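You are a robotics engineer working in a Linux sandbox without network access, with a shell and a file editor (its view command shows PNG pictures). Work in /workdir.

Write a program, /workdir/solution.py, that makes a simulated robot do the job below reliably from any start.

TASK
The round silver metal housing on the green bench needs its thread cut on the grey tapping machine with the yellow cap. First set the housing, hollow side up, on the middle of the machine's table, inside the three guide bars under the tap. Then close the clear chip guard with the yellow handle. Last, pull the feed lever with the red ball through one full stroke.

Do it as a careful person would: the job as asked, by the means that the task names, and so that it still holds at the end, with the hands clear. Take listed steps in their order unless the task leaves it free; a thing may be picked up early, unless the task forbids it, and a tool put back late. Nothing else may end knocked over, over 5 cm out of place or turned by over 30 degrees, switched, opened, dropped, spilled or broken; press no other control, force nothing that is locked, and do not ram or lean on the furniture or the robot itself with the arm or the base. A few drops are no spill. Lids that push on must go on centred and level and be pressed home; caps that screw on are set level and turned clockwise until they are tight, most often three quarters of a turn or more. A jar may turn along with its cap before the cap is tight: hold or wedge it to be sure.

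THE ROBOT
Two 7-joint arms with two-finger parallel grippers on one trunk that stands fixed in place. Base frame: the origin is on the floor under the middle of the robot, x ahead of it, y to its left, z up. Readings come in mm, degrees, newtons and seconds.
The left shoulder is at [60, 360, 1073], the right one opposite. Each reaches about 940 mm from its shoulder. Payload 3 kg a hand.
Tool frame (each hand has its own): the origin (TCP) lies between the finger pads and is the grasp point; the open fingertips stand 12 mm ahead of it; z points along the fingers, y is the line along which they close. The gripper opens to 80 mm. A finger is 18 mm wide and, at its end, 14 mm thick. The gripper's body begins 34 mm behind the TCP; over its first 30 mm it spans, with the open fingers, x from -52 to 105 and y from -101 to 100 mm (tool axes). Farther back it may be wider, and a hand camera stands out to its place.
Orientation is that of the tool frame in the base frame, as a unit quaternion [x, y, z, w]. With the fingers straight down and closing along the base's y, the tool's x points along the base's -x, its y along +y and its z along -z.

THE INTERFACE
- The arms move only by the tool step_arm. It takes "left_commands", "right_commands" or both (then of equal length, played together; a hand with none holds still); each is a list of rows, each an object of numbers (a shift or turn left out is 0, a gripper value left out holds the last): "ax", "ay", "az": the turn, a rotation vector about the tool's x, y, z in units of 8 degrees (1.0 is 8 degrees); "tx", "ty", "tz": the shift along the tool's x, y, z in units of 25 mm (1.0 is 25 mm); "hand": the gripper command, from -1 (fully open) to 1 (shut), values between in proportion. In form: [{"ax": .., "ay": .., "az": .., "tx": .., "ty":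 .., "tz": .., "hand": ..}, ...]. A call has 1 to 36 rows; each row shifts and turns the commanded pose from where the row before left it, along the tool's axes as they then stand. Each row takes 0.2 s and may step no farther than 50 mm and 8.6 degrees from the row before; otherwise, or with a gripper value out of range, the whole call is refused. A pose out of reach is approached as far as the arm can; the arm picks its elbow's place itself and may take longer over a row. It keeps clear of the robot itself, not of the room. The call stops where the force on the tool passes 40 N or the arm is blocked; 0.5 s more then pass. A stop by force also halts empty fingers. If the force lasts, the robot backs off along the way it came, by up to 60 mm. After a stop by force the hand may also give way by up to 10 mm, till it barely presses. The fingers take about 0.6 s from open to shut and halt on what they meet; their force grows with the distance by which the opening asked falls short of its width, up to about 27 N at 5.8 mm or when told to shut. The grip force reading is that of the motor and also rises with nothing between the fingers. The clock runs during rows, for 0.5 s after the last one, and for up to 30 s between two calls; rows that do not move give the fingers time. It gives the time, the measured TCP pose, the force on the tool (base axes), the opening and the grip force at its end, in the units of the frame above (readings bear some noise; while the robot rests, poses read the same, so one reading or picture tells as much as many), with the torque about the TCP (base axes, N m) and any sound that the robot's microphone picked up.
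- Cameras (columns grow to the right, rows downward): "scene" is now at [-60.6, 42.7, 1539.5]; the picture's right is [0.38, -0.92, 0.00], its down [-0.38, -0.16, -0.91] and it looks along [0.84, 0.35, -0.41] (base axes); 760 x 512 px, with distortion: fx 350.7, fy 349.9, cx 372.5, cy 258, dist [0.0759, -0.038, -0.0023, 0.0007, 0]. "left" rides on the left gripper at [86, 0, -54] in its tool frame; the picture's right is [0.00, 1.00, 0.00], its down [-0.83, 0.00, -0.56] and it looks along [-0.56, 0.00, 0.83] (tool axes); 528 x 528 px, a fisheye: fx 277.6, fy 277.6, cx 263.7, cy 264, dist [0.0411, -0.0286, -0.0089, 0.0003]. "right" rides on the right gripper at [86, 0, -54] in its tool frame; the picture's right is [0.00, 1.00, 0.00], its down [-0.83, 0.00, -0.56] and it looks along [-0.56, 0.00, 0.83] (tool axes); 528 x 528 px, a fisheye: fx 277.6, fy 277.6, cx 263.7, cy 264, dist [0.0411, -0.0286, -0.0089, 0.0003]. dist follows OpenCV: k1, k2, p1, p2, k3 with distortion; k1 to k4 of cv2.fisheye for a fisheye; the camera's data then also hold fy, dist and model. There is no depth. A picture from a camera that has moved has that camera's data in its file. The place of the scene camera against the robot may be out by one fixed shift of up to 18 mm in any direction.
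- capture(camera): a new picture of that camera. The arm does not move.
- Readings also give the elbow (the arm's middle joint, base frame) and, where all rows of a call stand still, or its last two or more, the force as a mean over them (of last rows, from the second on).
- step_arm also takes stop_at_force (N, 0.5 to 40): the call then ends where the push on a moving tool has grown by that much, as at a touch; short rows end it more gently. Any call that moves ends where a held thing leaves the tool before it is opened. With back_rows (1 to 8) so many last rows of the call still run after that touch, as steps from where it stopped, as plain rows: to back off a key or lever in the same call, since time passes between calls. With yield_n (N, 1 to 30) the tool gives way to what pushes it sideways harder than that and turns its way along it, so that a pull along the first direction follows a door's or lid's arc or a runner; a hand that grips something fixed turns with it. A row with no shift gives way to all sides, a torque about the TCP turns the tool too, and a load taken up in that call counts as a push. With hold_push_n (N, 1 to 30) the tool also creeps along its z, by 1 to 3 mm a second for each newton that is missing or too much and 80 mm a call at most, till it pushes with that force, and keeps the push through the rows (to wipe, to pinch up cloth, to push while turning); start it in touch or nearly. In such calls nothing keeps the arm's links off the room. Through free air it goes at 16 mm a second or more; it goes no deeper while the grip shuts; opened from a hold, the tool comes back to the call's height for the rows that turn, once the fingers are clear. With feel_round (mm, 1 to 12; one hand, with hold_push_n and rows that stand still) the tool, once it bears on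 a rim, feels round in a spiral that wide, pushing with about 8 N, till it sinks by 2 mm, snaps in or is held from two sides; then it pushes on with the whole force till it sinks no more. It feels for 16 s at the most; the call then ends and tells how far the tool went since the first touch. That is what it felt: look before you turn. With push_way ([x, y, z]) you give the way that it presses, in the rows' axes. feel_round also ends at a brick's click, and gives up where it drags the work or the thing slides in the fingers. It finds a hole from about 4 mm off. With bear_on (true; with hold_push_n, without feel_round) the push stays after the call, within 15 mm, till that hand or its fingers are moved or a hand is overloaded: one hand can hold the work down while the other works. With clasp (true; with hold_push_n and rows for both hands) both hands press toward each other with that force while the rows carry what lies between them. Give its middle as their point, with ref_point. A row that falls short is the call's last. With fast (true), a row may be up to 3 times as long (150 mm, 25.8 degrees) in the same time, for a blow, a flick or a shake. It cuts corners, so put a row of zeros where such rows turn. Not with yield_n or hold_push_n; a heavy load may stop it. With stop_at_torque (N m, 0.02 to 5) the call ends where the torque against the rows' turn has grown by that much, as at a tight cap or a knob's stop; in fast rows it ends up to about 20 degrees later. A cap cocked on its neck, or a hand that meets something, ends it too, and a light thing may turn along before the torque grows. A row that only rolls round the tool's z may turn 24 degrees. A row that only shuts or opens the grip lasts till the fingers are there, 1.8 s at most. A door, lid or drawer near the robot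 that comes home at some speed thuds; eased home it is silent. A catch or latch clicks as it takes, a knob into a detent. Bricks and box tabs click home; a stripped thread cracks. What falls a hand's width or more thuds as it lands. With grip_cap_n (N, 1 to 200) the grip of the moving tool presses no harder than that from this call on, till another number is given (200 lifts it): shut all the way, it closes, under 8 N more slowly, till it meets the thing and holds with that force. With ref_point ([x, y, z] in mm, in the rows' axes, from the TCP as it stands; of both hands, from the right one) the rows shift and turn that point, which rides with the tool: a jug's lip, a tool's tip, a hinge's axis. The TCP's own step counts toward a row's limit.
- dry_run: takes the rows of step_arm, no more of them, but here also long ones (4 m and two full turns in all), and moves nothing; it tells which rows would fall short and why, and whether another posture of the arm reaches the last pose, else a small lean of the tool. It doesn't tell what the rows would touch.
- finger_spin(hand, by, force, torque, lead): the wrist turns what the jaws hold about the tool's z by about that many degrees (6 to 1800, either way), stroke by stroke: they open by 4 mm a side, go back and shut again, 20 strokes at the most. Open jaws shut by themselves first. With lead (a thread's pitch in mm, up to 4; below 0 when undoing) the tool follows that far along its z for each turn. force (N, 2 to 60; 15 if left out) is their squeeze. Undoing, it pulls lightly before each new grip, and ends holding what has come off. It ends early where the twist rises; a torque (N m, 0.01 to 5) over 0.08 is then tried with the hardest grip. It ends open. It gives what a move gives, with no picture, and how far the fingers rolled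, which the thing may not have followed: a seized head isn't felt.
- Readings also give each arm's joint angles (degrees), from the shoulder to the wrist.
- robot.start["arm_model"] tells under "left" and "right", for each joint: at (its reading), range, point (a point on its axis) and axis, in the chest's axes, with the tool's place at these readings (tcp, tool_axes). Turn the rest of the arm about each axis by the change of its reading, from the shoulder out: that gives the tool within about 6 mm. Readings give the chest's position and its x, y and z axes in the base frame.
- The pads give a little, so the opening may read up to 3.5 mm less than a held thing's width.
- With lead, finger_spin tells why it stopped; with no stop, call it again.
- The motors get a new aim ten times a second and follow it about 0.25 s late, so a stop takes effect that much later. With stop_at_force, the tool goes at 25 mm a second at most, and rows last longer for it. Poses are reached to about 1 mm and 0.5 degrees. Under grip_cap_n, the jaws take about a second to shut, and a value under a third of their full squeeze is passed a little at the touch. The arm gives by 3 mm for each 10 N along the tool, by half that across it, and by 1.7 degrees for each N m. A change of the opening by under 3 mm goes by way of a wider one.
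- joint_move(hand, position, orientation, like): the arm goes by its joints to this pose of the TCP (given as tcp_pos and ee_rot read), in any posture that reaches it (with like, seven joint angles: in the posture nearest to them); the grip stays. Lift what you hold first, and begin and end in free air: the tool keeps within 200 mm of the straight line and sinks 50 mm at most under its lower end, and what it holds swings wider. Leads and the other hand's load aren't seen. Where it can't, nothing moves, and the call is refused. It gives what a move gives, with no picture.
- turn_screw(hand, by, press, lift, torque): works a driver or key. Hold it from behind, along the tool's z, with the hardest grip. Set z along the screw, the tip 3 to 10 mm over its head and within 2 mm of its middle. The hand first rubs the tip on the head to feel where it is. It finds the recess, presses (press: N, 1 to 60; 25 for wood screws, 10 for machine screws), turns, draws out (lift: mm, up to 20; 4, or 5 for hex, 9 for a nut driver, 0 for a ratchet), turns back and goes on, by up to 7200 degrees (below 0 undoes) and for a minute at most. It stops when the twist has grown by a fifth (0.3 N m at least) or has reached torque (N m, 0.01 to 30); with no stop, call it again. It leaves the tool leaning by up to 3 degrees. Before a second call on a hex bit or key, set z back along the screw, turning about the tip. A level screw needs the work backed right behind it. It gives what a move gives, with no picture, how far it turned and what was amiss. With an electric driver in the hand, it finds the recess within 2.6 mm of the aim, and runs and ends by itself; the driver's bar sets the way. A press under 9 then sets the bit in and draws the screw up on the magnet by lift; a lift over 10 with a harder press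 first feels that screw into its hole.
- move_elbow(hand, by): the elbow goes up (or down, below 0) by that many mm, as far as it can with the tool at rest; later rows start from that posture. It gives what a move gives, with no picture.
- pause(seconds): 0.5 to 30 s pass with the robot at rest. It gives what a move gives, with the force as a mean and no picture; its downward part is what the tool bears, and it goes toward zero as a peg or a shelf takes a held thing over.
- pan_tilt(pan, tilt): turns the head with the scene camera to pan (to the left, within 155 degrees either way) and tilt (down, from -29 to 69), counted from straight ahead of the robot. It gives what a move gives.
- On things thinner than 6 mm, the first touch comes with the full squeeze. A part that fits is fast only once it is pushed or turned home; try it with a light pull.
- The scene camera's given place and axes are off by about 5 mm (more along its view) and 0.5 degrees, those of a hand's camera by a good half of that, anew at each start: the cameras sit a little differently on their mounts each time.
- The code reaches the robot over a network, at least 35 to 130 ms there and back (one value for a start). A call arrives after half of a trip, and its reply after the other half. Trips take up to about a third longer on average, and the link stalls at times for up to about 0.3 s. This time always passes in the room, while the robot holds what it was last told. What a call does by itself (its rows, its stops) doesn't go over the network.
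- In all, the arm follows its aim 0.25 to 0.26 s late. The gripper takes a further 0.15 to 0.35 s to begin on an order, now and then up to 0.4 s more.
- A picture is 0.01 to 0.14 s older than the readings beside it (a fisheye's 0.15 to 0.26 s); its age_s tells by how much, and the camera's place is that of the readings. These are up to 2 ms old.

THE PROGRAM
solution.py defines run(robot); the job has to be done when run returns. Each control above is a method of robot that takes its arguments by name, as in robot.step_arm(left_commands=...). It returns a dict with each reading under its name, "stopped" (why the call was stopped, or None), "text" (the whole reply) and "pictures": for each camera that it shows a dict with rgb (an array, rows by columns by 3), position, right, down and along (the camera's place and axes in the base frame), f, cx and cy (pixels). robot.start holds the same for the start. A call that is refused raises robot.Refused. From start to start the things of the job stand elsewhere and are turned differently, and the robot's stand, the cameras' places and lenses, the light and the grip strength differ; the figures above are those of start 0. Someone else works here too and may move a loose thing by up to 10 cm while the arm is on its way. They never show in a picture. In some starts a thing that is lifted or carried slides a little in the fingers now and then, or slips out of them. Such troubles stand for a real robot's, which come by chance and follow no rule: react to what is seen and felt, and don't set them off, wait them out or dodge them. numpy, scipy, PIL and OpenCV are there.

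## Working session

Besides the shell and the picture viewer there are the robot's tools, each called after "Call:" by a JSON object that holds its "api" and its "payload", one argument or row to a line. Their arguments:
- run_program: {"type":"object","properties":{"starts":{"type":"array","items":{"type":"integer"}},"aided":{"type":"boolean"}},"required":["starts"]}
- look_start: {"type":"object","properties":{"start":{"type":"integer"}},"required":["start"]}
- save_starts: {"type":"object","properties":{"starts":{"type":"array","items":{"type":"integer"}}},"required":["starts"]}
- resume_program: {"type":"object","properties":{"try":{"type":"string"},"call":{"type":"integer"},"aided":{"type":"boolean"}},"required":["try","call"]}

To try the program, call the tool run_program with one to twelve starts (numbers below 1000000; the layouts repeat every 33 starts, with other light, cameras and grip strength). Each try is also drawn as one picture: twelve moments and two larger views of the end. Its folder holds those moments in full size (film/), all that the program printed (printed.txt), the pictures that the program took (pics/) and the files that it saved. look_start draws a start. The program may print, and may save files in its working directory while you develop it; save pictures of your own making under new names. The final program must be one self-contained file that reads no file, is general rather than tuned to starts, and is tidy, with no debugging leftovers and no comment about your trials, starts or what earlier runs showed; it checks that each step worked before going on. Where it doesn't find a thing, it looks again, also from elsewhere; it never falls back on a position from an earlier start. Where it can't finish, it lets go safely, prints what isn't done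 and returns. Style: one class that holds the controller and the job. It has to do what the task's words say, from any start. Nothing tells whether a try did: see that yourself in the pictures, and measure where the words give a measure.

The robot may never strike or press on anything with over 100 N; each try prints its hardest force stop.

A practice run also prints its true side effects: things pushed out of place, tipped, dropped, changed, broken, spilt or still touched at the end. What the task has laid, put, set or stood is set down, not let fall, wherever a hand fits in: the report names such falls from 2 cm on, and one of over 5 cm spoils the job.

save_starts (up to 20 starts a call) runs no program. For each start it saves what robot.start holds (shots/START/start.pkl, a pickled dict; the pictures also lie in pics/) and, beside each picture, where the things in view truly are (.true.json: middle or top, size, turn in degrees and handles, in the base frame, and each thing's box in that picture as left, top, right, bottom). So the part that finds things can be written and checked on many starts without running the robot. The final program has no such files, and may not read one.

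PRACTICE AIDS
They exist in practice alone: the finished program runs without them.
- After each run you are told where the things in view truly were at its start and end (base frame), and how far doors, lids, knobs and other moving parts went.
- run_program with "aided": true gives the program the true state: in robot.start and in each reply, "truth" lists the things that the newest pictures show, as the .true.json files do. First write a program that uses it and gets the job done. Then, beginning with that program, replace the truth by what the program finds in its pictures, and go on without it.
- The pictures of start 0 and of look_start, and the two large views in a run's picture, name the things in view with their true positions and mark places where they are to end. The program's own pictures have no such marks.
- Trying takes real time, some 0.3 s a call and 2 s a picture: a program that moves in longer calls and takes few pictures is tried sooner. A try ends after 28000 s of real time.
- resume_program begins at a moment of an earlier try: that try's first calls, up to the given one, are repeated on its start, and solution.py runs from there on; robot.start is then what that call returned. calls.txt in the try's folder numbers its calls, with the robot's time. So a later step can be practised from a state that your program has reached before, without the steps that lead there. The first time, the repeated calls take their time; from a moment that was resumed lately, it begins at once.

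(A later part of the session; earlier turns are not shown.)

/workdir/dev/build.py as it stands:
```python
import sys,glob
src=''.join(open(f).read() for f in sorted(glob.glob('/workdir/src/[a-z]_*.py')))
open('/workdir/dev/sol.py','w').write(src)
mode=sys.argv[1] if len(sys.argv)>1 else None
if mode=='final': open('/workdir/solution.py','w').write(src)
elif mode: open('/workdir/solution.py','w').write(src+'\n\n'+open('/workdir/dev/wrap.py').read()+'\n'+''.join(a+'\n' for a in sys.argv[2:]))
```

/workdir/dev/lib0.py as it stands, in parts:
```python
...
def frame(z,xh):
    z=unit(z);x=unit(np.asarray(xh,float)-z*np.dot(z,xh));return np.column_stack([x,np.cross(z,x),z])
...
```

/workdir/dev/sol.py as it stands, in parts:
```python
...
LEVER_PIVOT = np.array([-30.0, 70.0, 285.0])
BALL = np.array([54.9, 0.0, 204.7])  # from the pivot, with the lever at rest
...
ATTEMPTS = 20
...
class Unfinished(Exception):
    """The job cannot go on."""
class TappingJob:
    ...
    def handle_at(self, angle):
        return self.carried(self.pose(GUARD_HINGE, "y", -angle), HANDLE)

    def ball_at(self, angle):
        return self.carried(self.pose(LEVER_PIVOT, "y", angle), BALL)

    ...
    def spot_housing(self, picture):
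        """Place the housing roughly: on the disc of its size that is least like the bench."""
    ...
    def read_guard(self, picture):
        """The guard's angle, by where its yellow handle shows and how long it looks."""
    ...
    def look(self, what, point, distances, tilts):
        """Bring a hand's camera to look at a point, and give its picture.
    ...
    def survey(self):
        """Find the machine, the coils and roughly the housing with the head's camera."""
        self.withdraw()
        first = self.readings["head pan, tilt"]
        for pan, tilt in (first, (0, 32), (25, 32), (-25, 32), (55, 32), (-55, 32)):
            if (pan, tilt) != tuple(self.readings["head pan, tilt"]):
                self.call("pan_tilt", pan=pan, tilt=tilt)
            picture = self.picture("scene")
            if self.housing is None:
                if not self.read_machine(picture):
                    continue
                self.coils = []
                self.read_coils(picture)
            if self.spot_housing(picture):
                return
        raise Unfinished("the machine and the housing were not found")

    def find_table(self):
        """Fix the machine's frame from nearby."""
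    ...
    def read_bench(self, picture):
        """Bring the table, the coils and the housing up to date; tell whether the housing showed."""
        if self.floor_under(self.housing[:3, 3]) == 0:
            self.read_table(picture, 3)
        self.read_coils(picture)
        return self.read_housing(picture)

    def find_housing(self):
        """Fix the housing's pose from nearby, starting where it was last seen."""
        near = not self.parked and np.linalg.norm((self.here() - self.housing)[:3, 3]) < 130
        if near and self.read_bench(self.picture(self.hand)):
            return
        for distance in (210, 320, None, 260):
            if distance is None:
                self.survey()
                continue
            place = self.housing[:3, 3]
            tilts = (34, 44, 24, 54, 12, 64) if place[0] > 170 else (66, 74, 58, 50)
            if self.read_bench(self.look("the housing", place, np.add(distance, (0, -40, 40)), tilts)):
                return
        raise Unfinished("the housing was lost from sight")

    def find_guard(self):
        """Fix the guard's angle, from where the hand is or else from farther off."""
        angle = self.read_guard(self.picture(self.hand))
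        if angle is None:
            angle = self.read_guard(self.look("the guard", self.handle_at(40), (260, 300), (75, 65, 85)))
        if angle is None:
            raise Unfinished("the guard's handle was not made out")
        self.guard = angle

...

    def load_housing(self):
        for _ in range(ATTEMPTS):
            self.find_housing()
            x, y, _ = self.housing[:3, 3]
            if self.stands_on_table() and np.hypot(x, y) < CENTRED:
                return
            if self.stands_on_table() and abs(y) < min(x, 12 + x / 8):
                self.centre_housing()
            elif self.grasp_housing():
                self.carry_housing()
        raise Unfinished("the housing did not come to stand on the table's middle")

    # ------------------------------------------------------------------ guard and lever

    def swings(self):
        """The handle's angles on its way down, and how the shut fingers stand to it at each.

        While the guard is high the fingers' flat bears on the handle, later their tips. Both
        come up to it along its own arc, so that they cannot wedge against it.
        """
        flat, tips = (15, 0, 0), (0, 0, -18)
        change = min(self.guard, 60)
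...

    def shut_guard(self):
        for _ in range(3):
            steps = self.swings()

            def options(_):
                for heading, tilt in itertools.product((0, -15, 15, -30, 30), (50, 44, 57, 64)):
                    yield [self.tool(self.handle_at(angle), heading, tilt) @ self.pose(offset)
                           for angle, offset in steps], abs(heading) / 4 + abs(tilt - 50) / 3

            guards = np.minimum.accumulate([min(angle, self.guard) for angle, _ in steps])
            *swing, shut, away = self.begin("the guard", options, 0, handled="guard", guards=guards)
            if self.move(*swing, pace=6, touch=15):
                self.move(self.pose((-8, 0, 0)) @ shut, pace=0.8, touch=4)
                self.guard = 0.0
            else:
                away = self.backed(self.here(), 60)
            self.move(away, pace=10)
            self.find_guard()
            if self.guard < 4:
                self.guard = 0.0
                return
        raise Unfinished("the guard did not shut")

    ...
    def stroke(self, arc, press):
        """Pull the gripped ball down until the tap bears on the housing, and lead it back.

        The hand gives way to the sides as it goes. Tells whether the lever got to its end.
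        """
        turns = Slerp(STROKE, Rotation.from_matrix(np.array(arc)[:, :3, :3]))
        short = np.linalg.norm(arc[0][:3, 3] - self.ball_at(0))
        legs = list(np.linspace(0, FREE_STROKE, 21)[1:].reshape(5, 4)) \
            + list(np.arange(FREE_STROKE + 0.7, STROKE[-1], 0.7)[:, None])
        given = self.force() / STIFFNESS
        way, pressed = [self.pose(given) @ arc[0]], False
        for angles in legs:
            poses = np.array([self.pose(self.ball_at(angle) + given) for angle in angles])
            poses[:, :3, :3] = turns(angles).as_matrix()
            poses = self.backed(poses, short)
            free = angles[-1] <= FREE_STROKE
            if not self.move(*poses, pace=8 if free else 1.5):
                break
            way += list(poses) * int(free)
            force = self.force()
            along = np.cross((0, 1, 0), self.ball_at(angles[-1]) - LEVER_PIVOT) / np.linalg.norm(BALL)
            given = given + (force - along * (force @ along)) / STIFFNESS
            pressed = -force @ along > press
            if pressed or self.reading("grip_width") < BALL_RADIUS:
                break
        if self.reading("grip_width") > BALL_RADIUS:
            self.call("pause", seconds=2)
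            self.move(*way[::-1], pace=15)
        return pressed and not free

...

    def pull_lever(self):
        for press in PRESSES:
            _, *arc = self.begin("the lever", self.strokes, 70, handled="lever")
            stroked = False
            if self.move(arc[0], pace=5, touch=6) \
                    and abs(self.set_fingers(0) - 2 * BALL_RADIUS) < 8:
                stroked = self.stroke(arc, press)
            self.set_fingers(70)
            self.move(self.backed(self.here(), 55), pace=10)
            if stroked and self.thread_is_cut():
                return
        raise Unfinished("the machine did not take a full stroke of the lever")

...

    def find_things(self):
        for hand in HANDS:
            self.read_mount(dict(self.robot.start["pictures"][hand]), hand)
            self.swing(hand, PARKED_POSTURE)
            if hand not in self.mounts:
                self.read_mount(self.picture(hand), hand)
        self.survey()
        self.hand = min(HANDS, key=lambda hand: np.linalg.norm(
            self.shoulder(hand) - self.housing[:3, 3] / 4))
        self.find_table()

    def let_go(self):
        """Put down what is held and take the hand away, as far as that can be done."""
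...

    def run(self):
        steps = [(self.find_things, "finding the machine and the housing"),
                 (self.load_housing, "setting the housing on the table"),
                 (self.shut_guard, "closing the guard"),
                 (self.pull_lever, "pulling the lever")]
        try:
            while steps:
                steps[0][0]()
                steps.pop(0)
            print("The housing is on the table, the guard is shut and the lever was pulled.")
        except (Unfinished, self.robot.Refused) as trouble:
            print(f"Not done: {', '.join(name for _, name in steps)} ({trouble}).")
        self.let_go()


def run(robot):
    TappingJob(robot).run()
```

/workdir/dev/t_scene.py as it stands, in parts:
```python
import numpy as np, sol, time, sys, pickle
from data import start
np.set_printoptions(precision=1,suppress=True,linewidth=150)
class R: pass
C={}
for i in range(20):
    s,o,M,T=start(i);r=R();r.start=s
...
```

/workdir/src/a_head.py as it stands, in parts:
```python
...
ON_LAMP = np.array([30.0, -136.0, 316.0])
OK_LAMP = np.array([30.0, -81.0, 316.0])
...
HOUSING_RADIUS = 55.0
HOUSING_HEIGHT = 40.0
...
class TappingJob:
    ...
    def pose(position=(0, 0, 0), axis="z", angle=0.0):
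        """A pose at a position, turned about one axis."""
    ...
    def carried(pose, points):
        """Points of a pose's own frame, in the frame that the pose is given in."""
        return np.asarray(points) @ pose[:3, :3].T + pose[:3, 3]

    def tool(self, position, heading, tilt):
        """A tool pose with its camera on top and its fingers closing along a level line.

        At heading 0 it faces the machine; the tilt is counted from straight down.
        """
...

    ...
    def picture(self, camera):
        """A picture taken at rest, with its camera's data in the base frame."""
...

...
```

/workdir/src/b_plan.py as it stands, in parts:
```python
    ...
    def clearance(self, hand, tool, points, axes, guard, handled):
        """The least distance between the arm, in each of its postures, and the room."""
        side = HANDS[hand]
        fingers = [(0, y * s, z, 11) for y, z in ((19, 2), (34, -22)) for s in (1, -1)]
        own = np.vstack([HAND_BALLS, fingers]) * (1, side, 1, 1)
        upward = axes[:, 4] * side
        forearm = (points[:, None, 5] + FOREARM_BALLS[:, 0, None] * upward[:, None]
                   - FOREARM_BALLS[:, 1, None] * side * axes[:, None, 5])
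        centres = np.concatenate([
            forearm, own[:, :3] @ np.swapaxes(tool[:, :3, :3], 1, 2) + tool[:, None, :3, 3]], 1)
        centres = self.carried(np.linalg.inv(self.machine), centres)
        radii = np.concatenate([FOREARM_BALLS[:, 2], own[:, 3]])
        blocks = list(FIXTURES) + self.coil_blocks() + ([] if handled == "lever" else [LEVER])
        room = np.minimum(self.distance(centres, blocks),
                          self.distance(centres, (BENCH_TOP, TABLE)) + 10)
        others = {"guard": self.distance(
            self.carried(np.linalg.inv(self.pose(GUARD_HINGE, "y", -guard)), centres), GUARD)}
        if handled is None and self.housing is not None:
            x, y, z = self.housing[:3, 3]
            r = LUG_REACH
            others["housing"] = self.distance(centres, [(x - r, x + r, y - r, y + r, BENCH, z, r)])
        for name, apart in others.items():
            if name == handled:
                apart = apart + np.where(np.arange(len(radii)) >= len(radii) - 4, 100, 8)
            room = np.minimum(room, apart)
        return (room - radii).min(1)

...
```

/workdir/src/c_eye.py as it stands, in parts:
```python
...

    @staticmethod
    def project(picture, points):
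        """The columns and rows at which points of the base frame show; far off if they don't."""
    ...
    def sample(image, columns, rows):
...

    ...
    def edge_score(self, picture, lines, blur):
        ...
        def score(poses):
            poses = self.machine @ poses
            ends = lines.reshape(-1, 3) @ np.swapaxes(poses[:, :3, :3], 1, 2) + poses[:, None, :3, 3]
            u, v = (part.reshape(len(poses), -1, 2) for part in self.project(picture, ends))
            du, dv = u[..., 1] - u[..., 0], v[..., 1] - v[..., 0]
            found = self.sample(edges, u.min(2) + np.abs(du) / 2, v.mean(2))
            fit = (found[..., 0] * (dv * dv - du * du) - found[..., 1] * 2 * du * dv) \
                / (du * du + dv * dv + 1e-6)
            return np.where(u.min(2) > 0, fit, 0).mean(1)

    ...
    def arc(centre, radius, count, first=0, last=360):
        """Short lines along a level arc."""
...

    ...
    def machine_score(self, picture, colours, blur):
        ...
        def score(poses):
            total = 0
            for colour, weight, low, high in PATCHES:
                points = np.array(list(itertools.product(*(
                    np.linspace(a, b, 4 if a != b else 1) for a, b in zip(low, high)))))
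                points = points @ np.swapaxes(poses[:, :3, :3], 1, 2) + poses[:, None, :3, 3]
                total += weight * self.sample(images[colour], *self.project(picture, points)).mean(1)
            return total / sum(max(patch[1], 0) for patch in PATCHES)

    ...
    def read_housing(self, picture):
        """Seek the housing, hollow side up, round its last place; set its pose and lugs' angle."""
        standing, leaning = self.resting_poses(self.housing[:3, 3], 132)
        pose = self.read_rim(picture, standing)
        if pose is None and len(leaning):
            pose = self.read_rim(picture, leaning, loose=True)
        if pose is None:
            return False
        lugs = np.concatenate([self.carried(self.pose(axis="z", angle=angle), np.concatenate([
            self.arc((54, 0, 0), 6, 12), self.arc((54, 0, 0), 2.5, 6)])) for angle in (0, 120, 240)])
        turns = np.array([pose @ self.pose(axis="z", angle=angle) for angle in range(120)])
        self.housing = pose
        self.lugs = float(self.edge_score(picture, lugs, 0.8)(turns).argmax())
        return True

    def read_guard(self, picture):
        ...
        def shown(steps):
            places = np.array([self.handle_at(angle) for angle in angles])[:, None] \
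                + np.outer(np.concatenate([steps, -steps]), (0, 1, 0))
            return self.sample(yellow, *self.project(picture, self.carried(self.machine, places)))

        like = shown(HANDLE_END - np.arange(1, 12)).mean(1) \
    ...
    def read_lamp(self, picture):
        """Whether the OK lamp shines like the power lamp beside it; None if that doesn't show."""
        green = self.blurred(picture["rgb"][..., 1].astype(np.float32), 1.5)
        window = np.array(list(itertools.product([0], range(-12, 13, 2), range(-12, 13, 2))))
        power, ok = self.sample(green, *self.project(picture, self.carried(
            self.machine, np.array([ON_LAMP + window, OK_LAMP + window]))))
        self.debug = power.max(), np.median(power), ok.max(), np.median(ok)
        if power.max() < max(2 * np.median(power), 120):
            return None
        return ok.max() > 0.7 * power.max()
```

```bash
cd /workdir && sed -n 5,45p runs/019_start35/log.txt | cut -c1-210; echo; sed -n 10,30p runs/019_start39/log.txt | cut -c1-200
```

```text
  4   p01 table True 1.27 err [-1.4 -5.5] -0.2
  4 machine True err [-1.4 -5.5] -0.2
  5 swing right [  91.9 -139.3 -144.3    6.7   66.   -45.3  -51.7] 22.9
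  6 swing right [ 3.4  1.8  0.1 -0.3 -1.4  1.4  2.5] 27.9
  7 swing right [-16.8 -10.7   0.5   1.1   9.7 -15.9  -5.2] 34.1
  8 swing right [ 2.5  1.5  0.2  0.  -1.3  1.   1.9] 35.8
  9 swing right [-1.1 -2.7 -0.4 -0.2  1.7 -2.3  0.1] 42.3
 10 BEGIN a view of the table right r30/10 r30/5 r30/8 hd -29>-29 tilt 70 q [ -71.   44.   94.  139. -102.  112.  -43.] dq 4 t 46.2
 12   p02 table True 1.47 err [ 0.1 -0.5] -0.3
 13 BEGIN a view of the housing right r15/22 hd -27>-27 tilt 12 q [-124.   81.  110.  160.  -79.   92.  -71.] dq 1 t 56.5
 15   p03 housing 1.24 [269.4  63.8   5. ] lean 0.0 err [-0.3 -0.2  0. ] tilt 0 lugs 9.0 10 coils [ 176 -260   48 -260]
 17 BEGIN the housing right r9/50 hd 82>52 tilt 15 q [-136.   54.   90.  158.  -67.   42. -204.] dq 40 t 95.5
 19   p04 rim 0.24 None trueH [321.7 105.4   5. ] lug 9 tilt 0 tcp [221.4  84.6  56.1] w 24.6
 22   p05 housing 1.27 [320.3 107.1   5. ] lean 0.0 err [-0.8 -0.3  0. ] tilt 0 lugs 8.0 9 coils [ 176 -260   48 -260]
 24 BEGIN the housing right r5/55 r6/55 r7/55 r7/55 r4/55 lX lX lX hd 79>49 tilt 0 q [-146.   47.  105.  165.  -63.   52. -198.] dq 2 t 132.5
 26   p06 rim 1.34 [320.5 107.5   5. ] lean 0.0 err [-0.6  0.1  0. ] tilt 0 tcp [270.7 116.4  57.9] w 24.6
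 30   p07 rim 1.25 [320.5 107.4   5. ] lean 0.0 err [-0.6 -0.   0. ] tilt 0 tcp [270.4 116.2  28.1] w 24.6
 33   shut 7.2 at [271.1 115.8  -1.6] trueH [321.  106.1   5. ] lug 9 tilt 0
 36   p08 rim 1.21 [319.1 107.4  16.2] lean 0.3 err [ 0.1  0.8 -0.8] tilt 0 tcp [269.9 114.7  10. ] w 7.2
 39   p09 rim 1.29 [184.   79.7  16.2] lean 0.6 err [-0.1 -0.2 -0.8] tilt 1 tcp [144.9 110.4   9.9] w 7.2
 42   p10 rim 1.29 [183.6  79.4  16.6] lean 0.5 err [ 0.3  0.2 -0.4] tilt 0 tcp [144.8 110.5  10.1] w 7.2
 44   STOP stopped in row 8 (right hand): the force on the tool changed (array([143.5, 109.5,  -1.7]), array([ 0.6, -0.5, -3.9]))
 45   release at [143.4 109.3  -1.7] trueH [182.4  76.4   5. ] lug 99 tilt 0
 49   p11 housing 1.28 [181.6  77.8   5. ] lean 0.0 err [-0.4  0.1  0. ] tilt 0 lugs 98.0 99 coils [ 176 -260   48 -260]
 51 swing right [-16.6  -7.7   1.7   1.6   6.8  -6.7 -11.5] 187.6
 52 swing right [-1.1 -2.  -0.  -0.1  1.2 -1.9 -0.2] 189.8
 54 BEGIN the housing right rX r8/12 hd -9>20 tilt 41 q [-111.   49.   92.  161. -117.   67.  -58.] dq 25 t 195.7
 56   p12 rim 1.23 [181.9  77.9   5. ] lean 0.0 err [-0.   0.2  0. ] tilt 0 tcp [212.5  22.1  44.4] w 24.1
 60   p13 rim 1.29 [182.2  78.1   5. ] lean 0.0 err [0.3 0.3 0. ] tilt 0 tcp [194.1  24.9  21.8] w 24.1
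 62   STOP stopped in row 5 (right hand): the force on the tool changed (array([174.8,  27.2,  -0.2]), array([ 0.7, -1. ,  0.5]))
 64   shut 3.5 at [174.5  27.5  -0.2] trueH [177.5  74.2   5. ] lug 105 tilt 0
 67   p14 rim 1.21 [177.2  75.4  17.3] lean 0.2 err [-0.5  0.5 -0.7] tilt 0 tcp [174.5  27.6  13.1] w 3.5
 70   p15 rim 1.09 [184.5  80.2  53.2] lean 0.1 err [-0.2 -0.4 -0.8] tilt 0 tcp [212.7  41.5  49.1] w 3.5
 73   p16 rim 1.09 [77.5  0.7 52.2] lean 0.1 err [-0.1 -0.2 -0.8] tilt 0 tcp [105.8 -38.2  48.2] w 3.5
 75   STOP stopped in row 11 (right hand): the force on the tool change (array([105.3, -37.9,  35.4]), array([ 0.6,  1. , -2.7]))
 76   release at [105.3 -37.9  35.5] trueH [77.8  0.  40. ] lug 24 tilt 0
 80   p17 table True 1.12 err [0.5 0. ] 0.1
 80   p17 housing 1.08 [76.9 -0.5 40. ] lean 0.0 err [0.3 0.3 0. ] tilt 0 lugs 22.0 24 coils [ 176 -260   48 -256  144 -192]
 82 BEGIN the housing on the table right r13/3 hd 10>10 tilt 56 q [-118.   46.   89.  160. -146.   55.  -60.] dq 1 t 244.4
 85   p18 rim 1.27 [76.6 -0.3 40. ] lean 0.0 err [0.1 0.5 0. ] tilt 0 tcp [153.6  13.3  25.6] w 43.7
 88   p19 rim 1.3 [46.6  2.5 40. ] lean 0.0 err [ 0.4 -0.2  0. ] tilt 0 tcp [107.7  12.9  26.9] w 43.7

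  9 BEGIN a view of the housing right r30/0 hd 19>19 tilt 34 q [ -93.   63.   93.  141. -106.   64.  -94.] dq 2 t 32.2
 11   p03 housing 1.23 [181.8 253.1   5. ] lean 0.0 err [-0.6 -0.9 -0. ] tilt 0 lugs 74.0 75 coils [ 296 -168  160 -168]
 13 BEGIN the housing right r9/20 hd -31>22 tilt 41 q [-51.  58.  72. 112. -96.  91. -46.] dq 0 t 44.5
 15   p04 rim 1.25 [181.6 253.6   5. ] lean 0.0 err [-0.9 -0.3 -0. ] tilt 0 tcp [191.  191.3  44.4] w 23.9
 19   p05 rim 1.37 [182.3 253.5   5. ] lean 0.0 err [-0.1 -0.5 -0. ] tilt 0 tcp [174.8 202.   21.5] w 23.9
 21   STOP stopped in row 5 (right hand): the force on the tool changed (array([159.4, 211.8,   0.1]), array([0.3, 0.7, 0.5]))
 23   shut 8.7 at [159.4 211.5   0.2] trueH [181.7 253.9   5. ] lug 75 tilt 0
 26   p06 rim 1.2 [182.9 255.5   4.7] lean 0.2 err [ 0.5  0.1 -0.3] tilt 0 tcp [158.7 211.5  14. ] w 5.9
 27   STOP stopped in row 3 (right hand): the force on the tool changed (array([158.6, 211.6,  14.1]), array([ 0.2,  0.5, -0.8]))
 28   release at [158.6 211.6  14.1] trueH [181.  254.6   5. ] lug 74 tilt 0
 32   p07 housing 1.3 [182.7 254.9   5. ] lean 0.0 err [-0.4  0.2 -0. ] tilt 0 lugs 72.0 74 coils [ 296 -168  160 -168]
 34 BEGIN the housing right r9/16 hd -17>22 tilt 41 q [ -57.   56.   73.  121. -102.   83.  -52.] dq 0 t 78.0
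 36   p08 rim 1.27 [182.9 254.9   5. ] lean 0.0 err [-0.2  0.3 -0. ] tilt 0 tcp [206.6 195.7  45.2] w 24.0
 40   p09 rim 1.26 [183.2 254.8   5. ] lean 0.0 err [ 0.   0.1 -0. ] tilt 0 tcp [187.1 201.4  22.4] w 24.0
 43   shut 4.0 at [168.6 208.    0.2] trueH [185.3 251.7   5. ] lug 68 tilt 0
 46   p10 rim 1.05 [187.3 252.1  16.7] lean 0.6 err [ 0.6 -0.4 -0.3] tilt 1 tcp [168.7 208.3  13. ] w 4.0
 49   p11 rim 1.02 [175.5 130.4  52. ] lean 0.5 err [ 0.3 -0.6 -1. ] tilt 0 tcp [190.5  85.2  48.2] w 4.0
 52   p12 rim 0.92 [76.8  1.9 51.5] lean 0.9 err [ 0.1  0.2 -0.5] tilt 1 tcp [ 92.3 -43.2  48.2] w 4.0
 54   STOP stopped in row 12 (right hand): the force on the tool change (array([ 90.1, -42.2,  35.3]), array([-0.5, -0.8, -2.1]))
 55   release at [ 89.9 -42.3  35.4] trueH [74.2  2.1 40. ] lug 108 tilt 0
 59   p13 table True 1.17 err [-0.6 -1. ] 0.1
```

View /workdir/runs/019_start35/film.png

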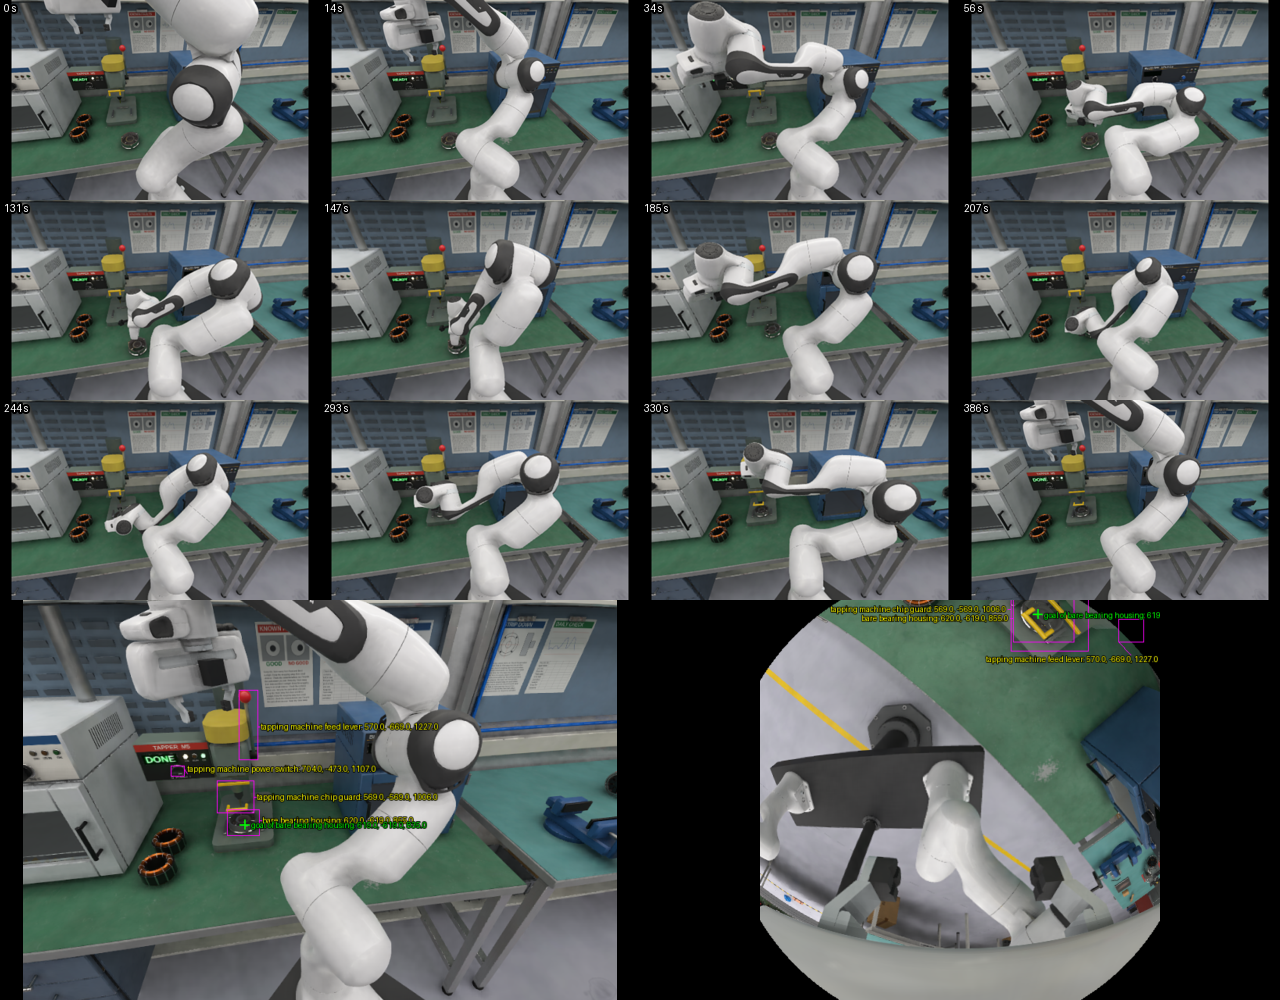

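```bash
cd /workdir/dev && python3 - <<'E'
p='/workdir/src/d_job.py';s=open(p).read()
def rep(a,b):
    global s
    assert s.count(a)==1,a
    s=s.replace(a,b)
rep('''        """Find the machine, the coils and roughly the housing with the head's camera."""
''','''        """Seek the machine, the coils and the housing with the head's camera; tell if found."""
''')
rep('''            if self.spot_housing(picture):
                return
        raise Unfinished("the machine and the housing were not found")
''','''            if self.spot_housing(picture):
                return True
        return False
''')
rep('''        """Bring the table, the coils and the housing up to date; tell whether the housing showed."""
''','''        """Bring the table, the coils and the housing up to date; tell if the housing showed."""
''')
rep('''        for distance in (210, 320, None, 260):
            if distance is None:
                self.survey()
                continue
            place = self.housing[:3, 3]
            tilts = (34, 44, 24, 54, 12, 64) if place[0] > 170 else (66, 74, 58, 50)
            if self.read_bench(self.look("the housing", place, np.add(distance, (0, -40, 40)), tilts)):
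                return
''','''        for distance, from_afar in ((210, False), (320, False), (260, True)):
            if from_afar:
                self.survey()
            place = self.housing[:3, 3]
            tilts = (34, 44, 24, 54, 12, 64) if place[0] > 170 else (66, 74, 58, 50)
            distances = distance, distance - 40, distance + 40
            if self.read_bench(self.look("the housing", place, distances, tilts)):
                return
''')
rep('''            angle = self.read_guard(self.look("the guard", self.handle_at(40), (260, 300), (75, 65, 85)))
''','''            picture = self.look("the guard", self.handle_at(40), (260, 300), (75, 65, 85))
            angle = self.read_guard(picture)
''')
rep('''    def load_housing(self):
        for _ in range(ATTEMPTS):
''','''    def bring_housing(self):
        """Carry and slide the housing, looking at it anew each time, until it is in its place."""
        for _ in range(ATTEMPTS):
''')
rep('''        raise Unfinished("the housing did not come to stand on the table's middle")
''','''        raise Unfinished("the housing did not come to stand on the table's middle")

    def load_housing(self):
        """Set the housing on the table; after a halt, take a fresh look and go on once more."""
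        try:
            self.bring_housing()
        except Unfinished:
            self.let_go()
            self.find_table()
            self.bring_housing()
''')
rep('''    def shut_guard(self):
''','''    def shut_guard(self):
        """Swing the guard down by its handle until it is seen to be shut."""
''')
rep('''    def pull_lever(self):
''','''    def pull_lever(self):
        """Grip the ball and make a stroke; a firmer one only if the machine did not take it."""
''')
rep('''            along = np.cross((0, 1, 0), self.ball_at(angles[-1]) - LEVER_PIVOT) / np.linalg.norm(BALL)
''','''            along = np.cross((0, 1, 0), self.ball_at(angles[-1]) - LEVER_PIVOT)
            along /= np.linalg.norm(along)
''')
rep('''    def find_things(self):
''','''    def find_things(self):
        """Park both arms, look over the bench and fix the machine's frame."""
''')
rep('''        self.survey()
        self.hand = min(''','''        if not self.survey():
            raise Unfinished("they did not show in any view")
        self.hand = min(''')
rep('''    def run(self):
''','''    def run(self):
        """Do the steps in their order, say how far they got, and clear the hands."""
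''')
open(p,'w').write(s)

open('build.py','w').write('''import sys,glob,re
src=''.join(open(f).read() for f in sorted(glob.glob('/workdir/src/[a-z]_*.py')))
open('/workdir/dev/sol.py','w').write(src)
final=re.sub(r'(?m)^ +self\\.debug = .*\\n','',src)
open('/workdir/dev/final.py','w').write(final)
mode=sys.argv[1] if len(sys.argv)>1 else None
if mode=='final': open('/workdir/solution.py','w').write(final)
elif mode: open('/workdir/solution.py','w').write(src+'\\n\\n'+open('/workdir/dev/wrap.py').read()+'\\n'+''.join(a+'\\n' for a in sys.argv[2:]))
''')
E
python3 build.py; awk 'length>100{print FILENAME":"FNR": "length": "$0}' ../src/*.py; grep -n debug final.py; python3 -m pyflakes final.py; python3 - <<'E'
import re
s=open('/workdir/dev/final.py').read()
for n in set(re.findall(r'(?m)^([A-Z_]+) =',s))|set(re.findall(r'def (\w+)',s)):
    if len(re.findall(r'\b'+n+r'\b',s))<2: print('unused',n)
E
```

```text
../src/a_head.py:17: 104: ELBOW_RISES = (100, 200, 290, 10)  # heights of the elbow over the shoulder to work with, the best first
../src/c_eye.py:69: 101:             ends = lines.reshape(-1, 3) @ np.swapaxes(poses[:, :3, :3], 1, 2) + poses[:, None, :3, 3]
../src/c_eye.py:133: 101:         return self.sample(image, *self.project(picture, self.carried(self.machine, places))), places
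../src/c_eye.py:151: 101:             self.mounts[hand] = self.carried(np.linalg.inv(self.machine @ seen), picture["position"])
../src/c_eye.py:163: 101:                 total += weight * self.sample(images[colour], *self.project(picture, points)).mean(1)
../src/c_eye.py:267: 101:         """Trial poses round a place: standing on the bench or the table, and leaning on its edge."""
../src/c_eye.py:279: 101:         return poses[~edge | (gap > HOUSING_RADIUS - 6)], leaning @ self.pose((0, 0, HOUSING_HEIGHT))
../src/c_eye.py:290: 101:             self.arc((54, 0, 0), 6, 12), self.arc((54, 0, 0), 2.5, 6)])) for angle in (0, 120, 240)])
unused __init__
python3.13: No module named pyflakes
```

```bash
cd /workdir/dev && python3 - <<'E'
def edit(p,pairs):
    s=open(p).read()
    for a,b in pairs:
        assert s.count(a)==1,a
        s=s.replace(a,b)
    open(p,'w').write(s)
edit('/workdir/src/a_head.py',[("# heights of the elbow over the shoulder to work with, the best first","# heights of the elbow over the shoulder, the best first")])
edit('/workdir/src/c_eye.py',[
("""            poses = self.machine @ poses
            ends = lines.reshape(-1, 3) @ np.swapaxes(poses[:, :3, :3], 1, 2) + poses[:, None, :3, 3]
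""","""            ends = self.carried(self.machine @ poses, lines.reshape(-1, 3))
"""),
("""        return self.sample(image, *self.project(picture, self.carried(self.machine, places))), places
""","""        return self.shown_at(picture, image, places), places
"""),
("""            self.mounts[hand] = self.carried(np.linalg.inv(self.machine @ seen), picture["position"])
""","""            into_tool = np.linalg.inv(self.machine @ seen)
            self.mounts[hand] = self.carried(into_tool, picture["position"])
"""),
("""                points = points @ np.swapaxes(poses[:, :3, :3], 1, 2) + poses[:, None, :3, 3]
                total += weight * self.sample(images[colour], *self.project(picture, points)).mean(1)
""","""                pixels = self.project(picture, self.carried(poses, points))
                total += weight * self.sample(images[colour], *pixels).mean(1)
"""),
("Trial poses round a place: standing on the bench or the table, and leaning on its edge.","Trial poses round a place: standing on the bench or table, and leaning on its edge."),
("""        return poses[~edge | (gap > HOUSING_RADIUS - 6)], leaning @ self.pose((0, 0, HOUSING_HEIGHT))
""","""        standing = poses[~edge | (gap > HOUSING_RADIUS - 6)]
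        return standing, leaning @ self.pose((0, 0, HOUSING_HEIGHT))
"""),
("""        lugs = np.concatenate([self.carried(self.pose(axis="z", angle=angle), np.concatenate([
            self.arc((54, 0, 0), 6, 12), self.arc((54, 0, 0), 2.5, 6)])) for angle in (0, 120, 240)])
""","""        lug = np.concatenate([self.arc((54, 0, 0), 6, 12), self.arc((54, 0, 0), 2.5, 6)])
        lugs = np.concatenate([self.carried(self.pose(angle=angle), lug)
                               for angle in (0, 120, 240)])
"""),
("""    @staticmethod
    def blurred(""","""    def shown_at(self, picture, image, places):
        \"\"\"What an image, made from a picture, holds at a grid of places in the machine's frame.\"\"\"
        return self.sample(image, *self.project(picture, self.carried(self.machine, places)))

    @staticmethod
    def blurred("""),
("""            return self.sample(yellow, *self.project(picture, self.carried(self.machine, places)))
""","""            return self.shown_at(picture, yellow, places)
"""),
("""        power, ok = self.sample(green, *self.project(picture, self.carried(
            self.machine, np.array([ON_LAMP + window, OK_LAMP + window]))))
""","""        power, ok = self.shown_at(picture, green, np.array([ON_LAMP + window, OK_LAMP + window]))
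"""),
])
edit('/workdir/src/a_head.py',[('''        """Points of a pose's own frame, in the frame that the pose is given in."""
        return np.asarray(points) @ pose[:3, :3].T + pose[:3, 3]
''','''        """Points of a pose's own frame, in the frame that the pose is given in.

        With a stack of poses, it gives the points once for each.
        """
        shift = pose[:3, 3] if pose.ndim == 2 else pose[:, None, :3, 3]
        return np.asarray(points) @ np.swapaxes(pose[..., :3, :3], -1, -2) + shift
''')])
edit('/workdir/src/b_plan.py',[("""        centres = np.concatenate([
            forearm, own[:, :3] @ np.swapaxes(tool[:, :3, :3], 1, 2) + tool[:, None, :3, 3]], 1)
""","""        centres = np.concatenate([forearm, self.carried(tool, own[:, :3])], 1)
""")])
E
python3 build.py; awk 'length>100{print FILENAME":"FNR": "length": "$0}' ../src/*.py; export OMP_NUM_THREADS=1 OPENBLAS_NUM_THREADS=1; cp coils.pkl coils_keep.pkl; sed -i 's/^pickle.dump.*//' t_scene.py; python3 t_scene.py | cut -c1-170 & python3 fake.py q 1 7 13; wait
```

```text
1 OK [  55.   69.   44. -134.][ 87. 142.] @table l30/2 | @H l30/0 | H l9/14 | push l19/0 | guard l14/4 | lever l29/2 | @lamps l29/0
0 True 1.2s sc 1.23 [ 4.7 11.3  0. ] yaw -0.1 H [6. 2.] 1.39 0.96 [[344.0, -260.0], [212.0, -260.0]]
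1 True 1.0s sc 1.30 [-5.6  8.2  0. ] yaw 0.5 H [-2. -3.] 1.42 1.02 [[180.0, -260.0], [52.0, -260.0]]
2 True 1.1s sc 1.46 [-6.7  5.2  0. ] yaw -0.0 H [-2.1 -2.2] 1.42 1.13 [[176.0, -260.0], [48.0, -260.0]]
3 True 1.0s sc 1.32 [-12.6  -9.3   0. ] yaw 0.0 H [-4. -0.] 1.39 1.04 [[252.0, -256.0], [124.0, -260.0]]
4 True 1.0s sc 1.23 [-11.7  -9.6   0. ] yaw 0.6 H [4. 6.] 1.43 1.01 [[204.0, -264.0], [68.0, -268.0]]
5 True 1.0s sc 1.36 [-12.2  -5.4   0. ] yaw -0.6 H [13. -1.] 1.39 0.99 [[204.0, -260.0], [72.0, -264.0]]
6 True 1.0s sc 1.16 [-25.6   0.3   0. ] yaw 0.3 H [-1.   2.9] 1.46 1.06 [[296.0, -172.0], [164.0, -172.0]]
7 True 1.4s sc 1.13 [  1.6 -11.3   0. ] yaw 0.2 H [3. 2.] 1.39 0.92 [[292.0, -92.0], [164.0, -92.0]]
8 True 1.5s sc 1.11 [-10.   19.7   0. ] yaw -0.3 H [-1.  2.] 1.40 0.99 [[292.0, -144.0], [160.0, -144.0]]
9 True 1.5s sc 1.28 [1.4 0.3 0. ] yaw -0.1 H [-1.  3.] 1.44 1.01 [[292.0, -112.0], [160.0, -112.0]]
10 True 1.3s sc 1.30 [5.8 1.3 0. ] yaw 0.2 H [-2. -2.] 1.45 0.96 [[292.0, -308.0], [160.0, -308.0]]
11 True 1.3s sc 1.23 [ -2.7 -11.    0. ] yaw 0.3 H [10.  1.] 1.39 0.98 [[292.0, -188.0], [164.0, -188.0]]
12 True 1.1s sc 1.23 [-24.8   2.    0. ] yaw 0.4 H [-0.  0.] 1.43 1.07 [[248.0, -264.0], [116.0, -264.0]]
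13 True 1.3s sc 1.31 [-6.9  2.8  0. ] yaw -0.0 H [-3. -0.] 1.44 0.99 [[172.0, -260.0], [40.0, -264.0]]
14 True 1.5s sc 1.45 [-19.7   7.5   0. ] yaw 0.1 H [ 6. -2.] 1.41 0.99 [[292.0, -292.0], [164.0, -292.0]]
15 True 1.2s sc 1.44 [-11.1   9.    0. ] yaw -0.3 H [1. 4.] 1.46 0.98 [[332.0, -260.0], [200.0, -260.0]]
16 True 1.2s sc 1.18 [-39.8  -0.3   0. ] yaw 0.1 H [2. 3.] 1.45 1.01 [[296.0, -320.0], [164.0, -324.0]]
17 True 1.0s sc 1.23 [-10.9  -0.4   0. ] yaw 0.6 H [-2. -3.] 1.32 0.99 [[288.0, -176.0], [160.0, -176.0]]
18 True 1.0s sc 1.32 [-16.1   9.2   0. ] yaw 0.2 H [14.  6.] 1.30 1.04 [[296.0, -184.0], [164.0, -184.0]]
19 True 1.0s sc 1.28 [2.1 2.8 0. ] yaw -0.3 H [-5. -1.] 1.43 0.97 [[256.0, -260.0], [132.0, -260.0]]
7 OK [  59.   68.   34. -131.][ 93. 150.] @table r30/5 | @H r30/0 | H r9/17 | push r9/3 | guard r15/4 | lever r29/2 | @lamps r29/0
13 OK [  21.   61.   21. -199.][ 88. 126.] @table r30/2 | @H r30/0 | H r15/16 | push r22/0 | guard r15/4 | lever r28/3 | @lamps r30/0
```

```bash
cd /workdir && python3 dev/build.py dev "TRUE=0"
```

```text
(no output)
```

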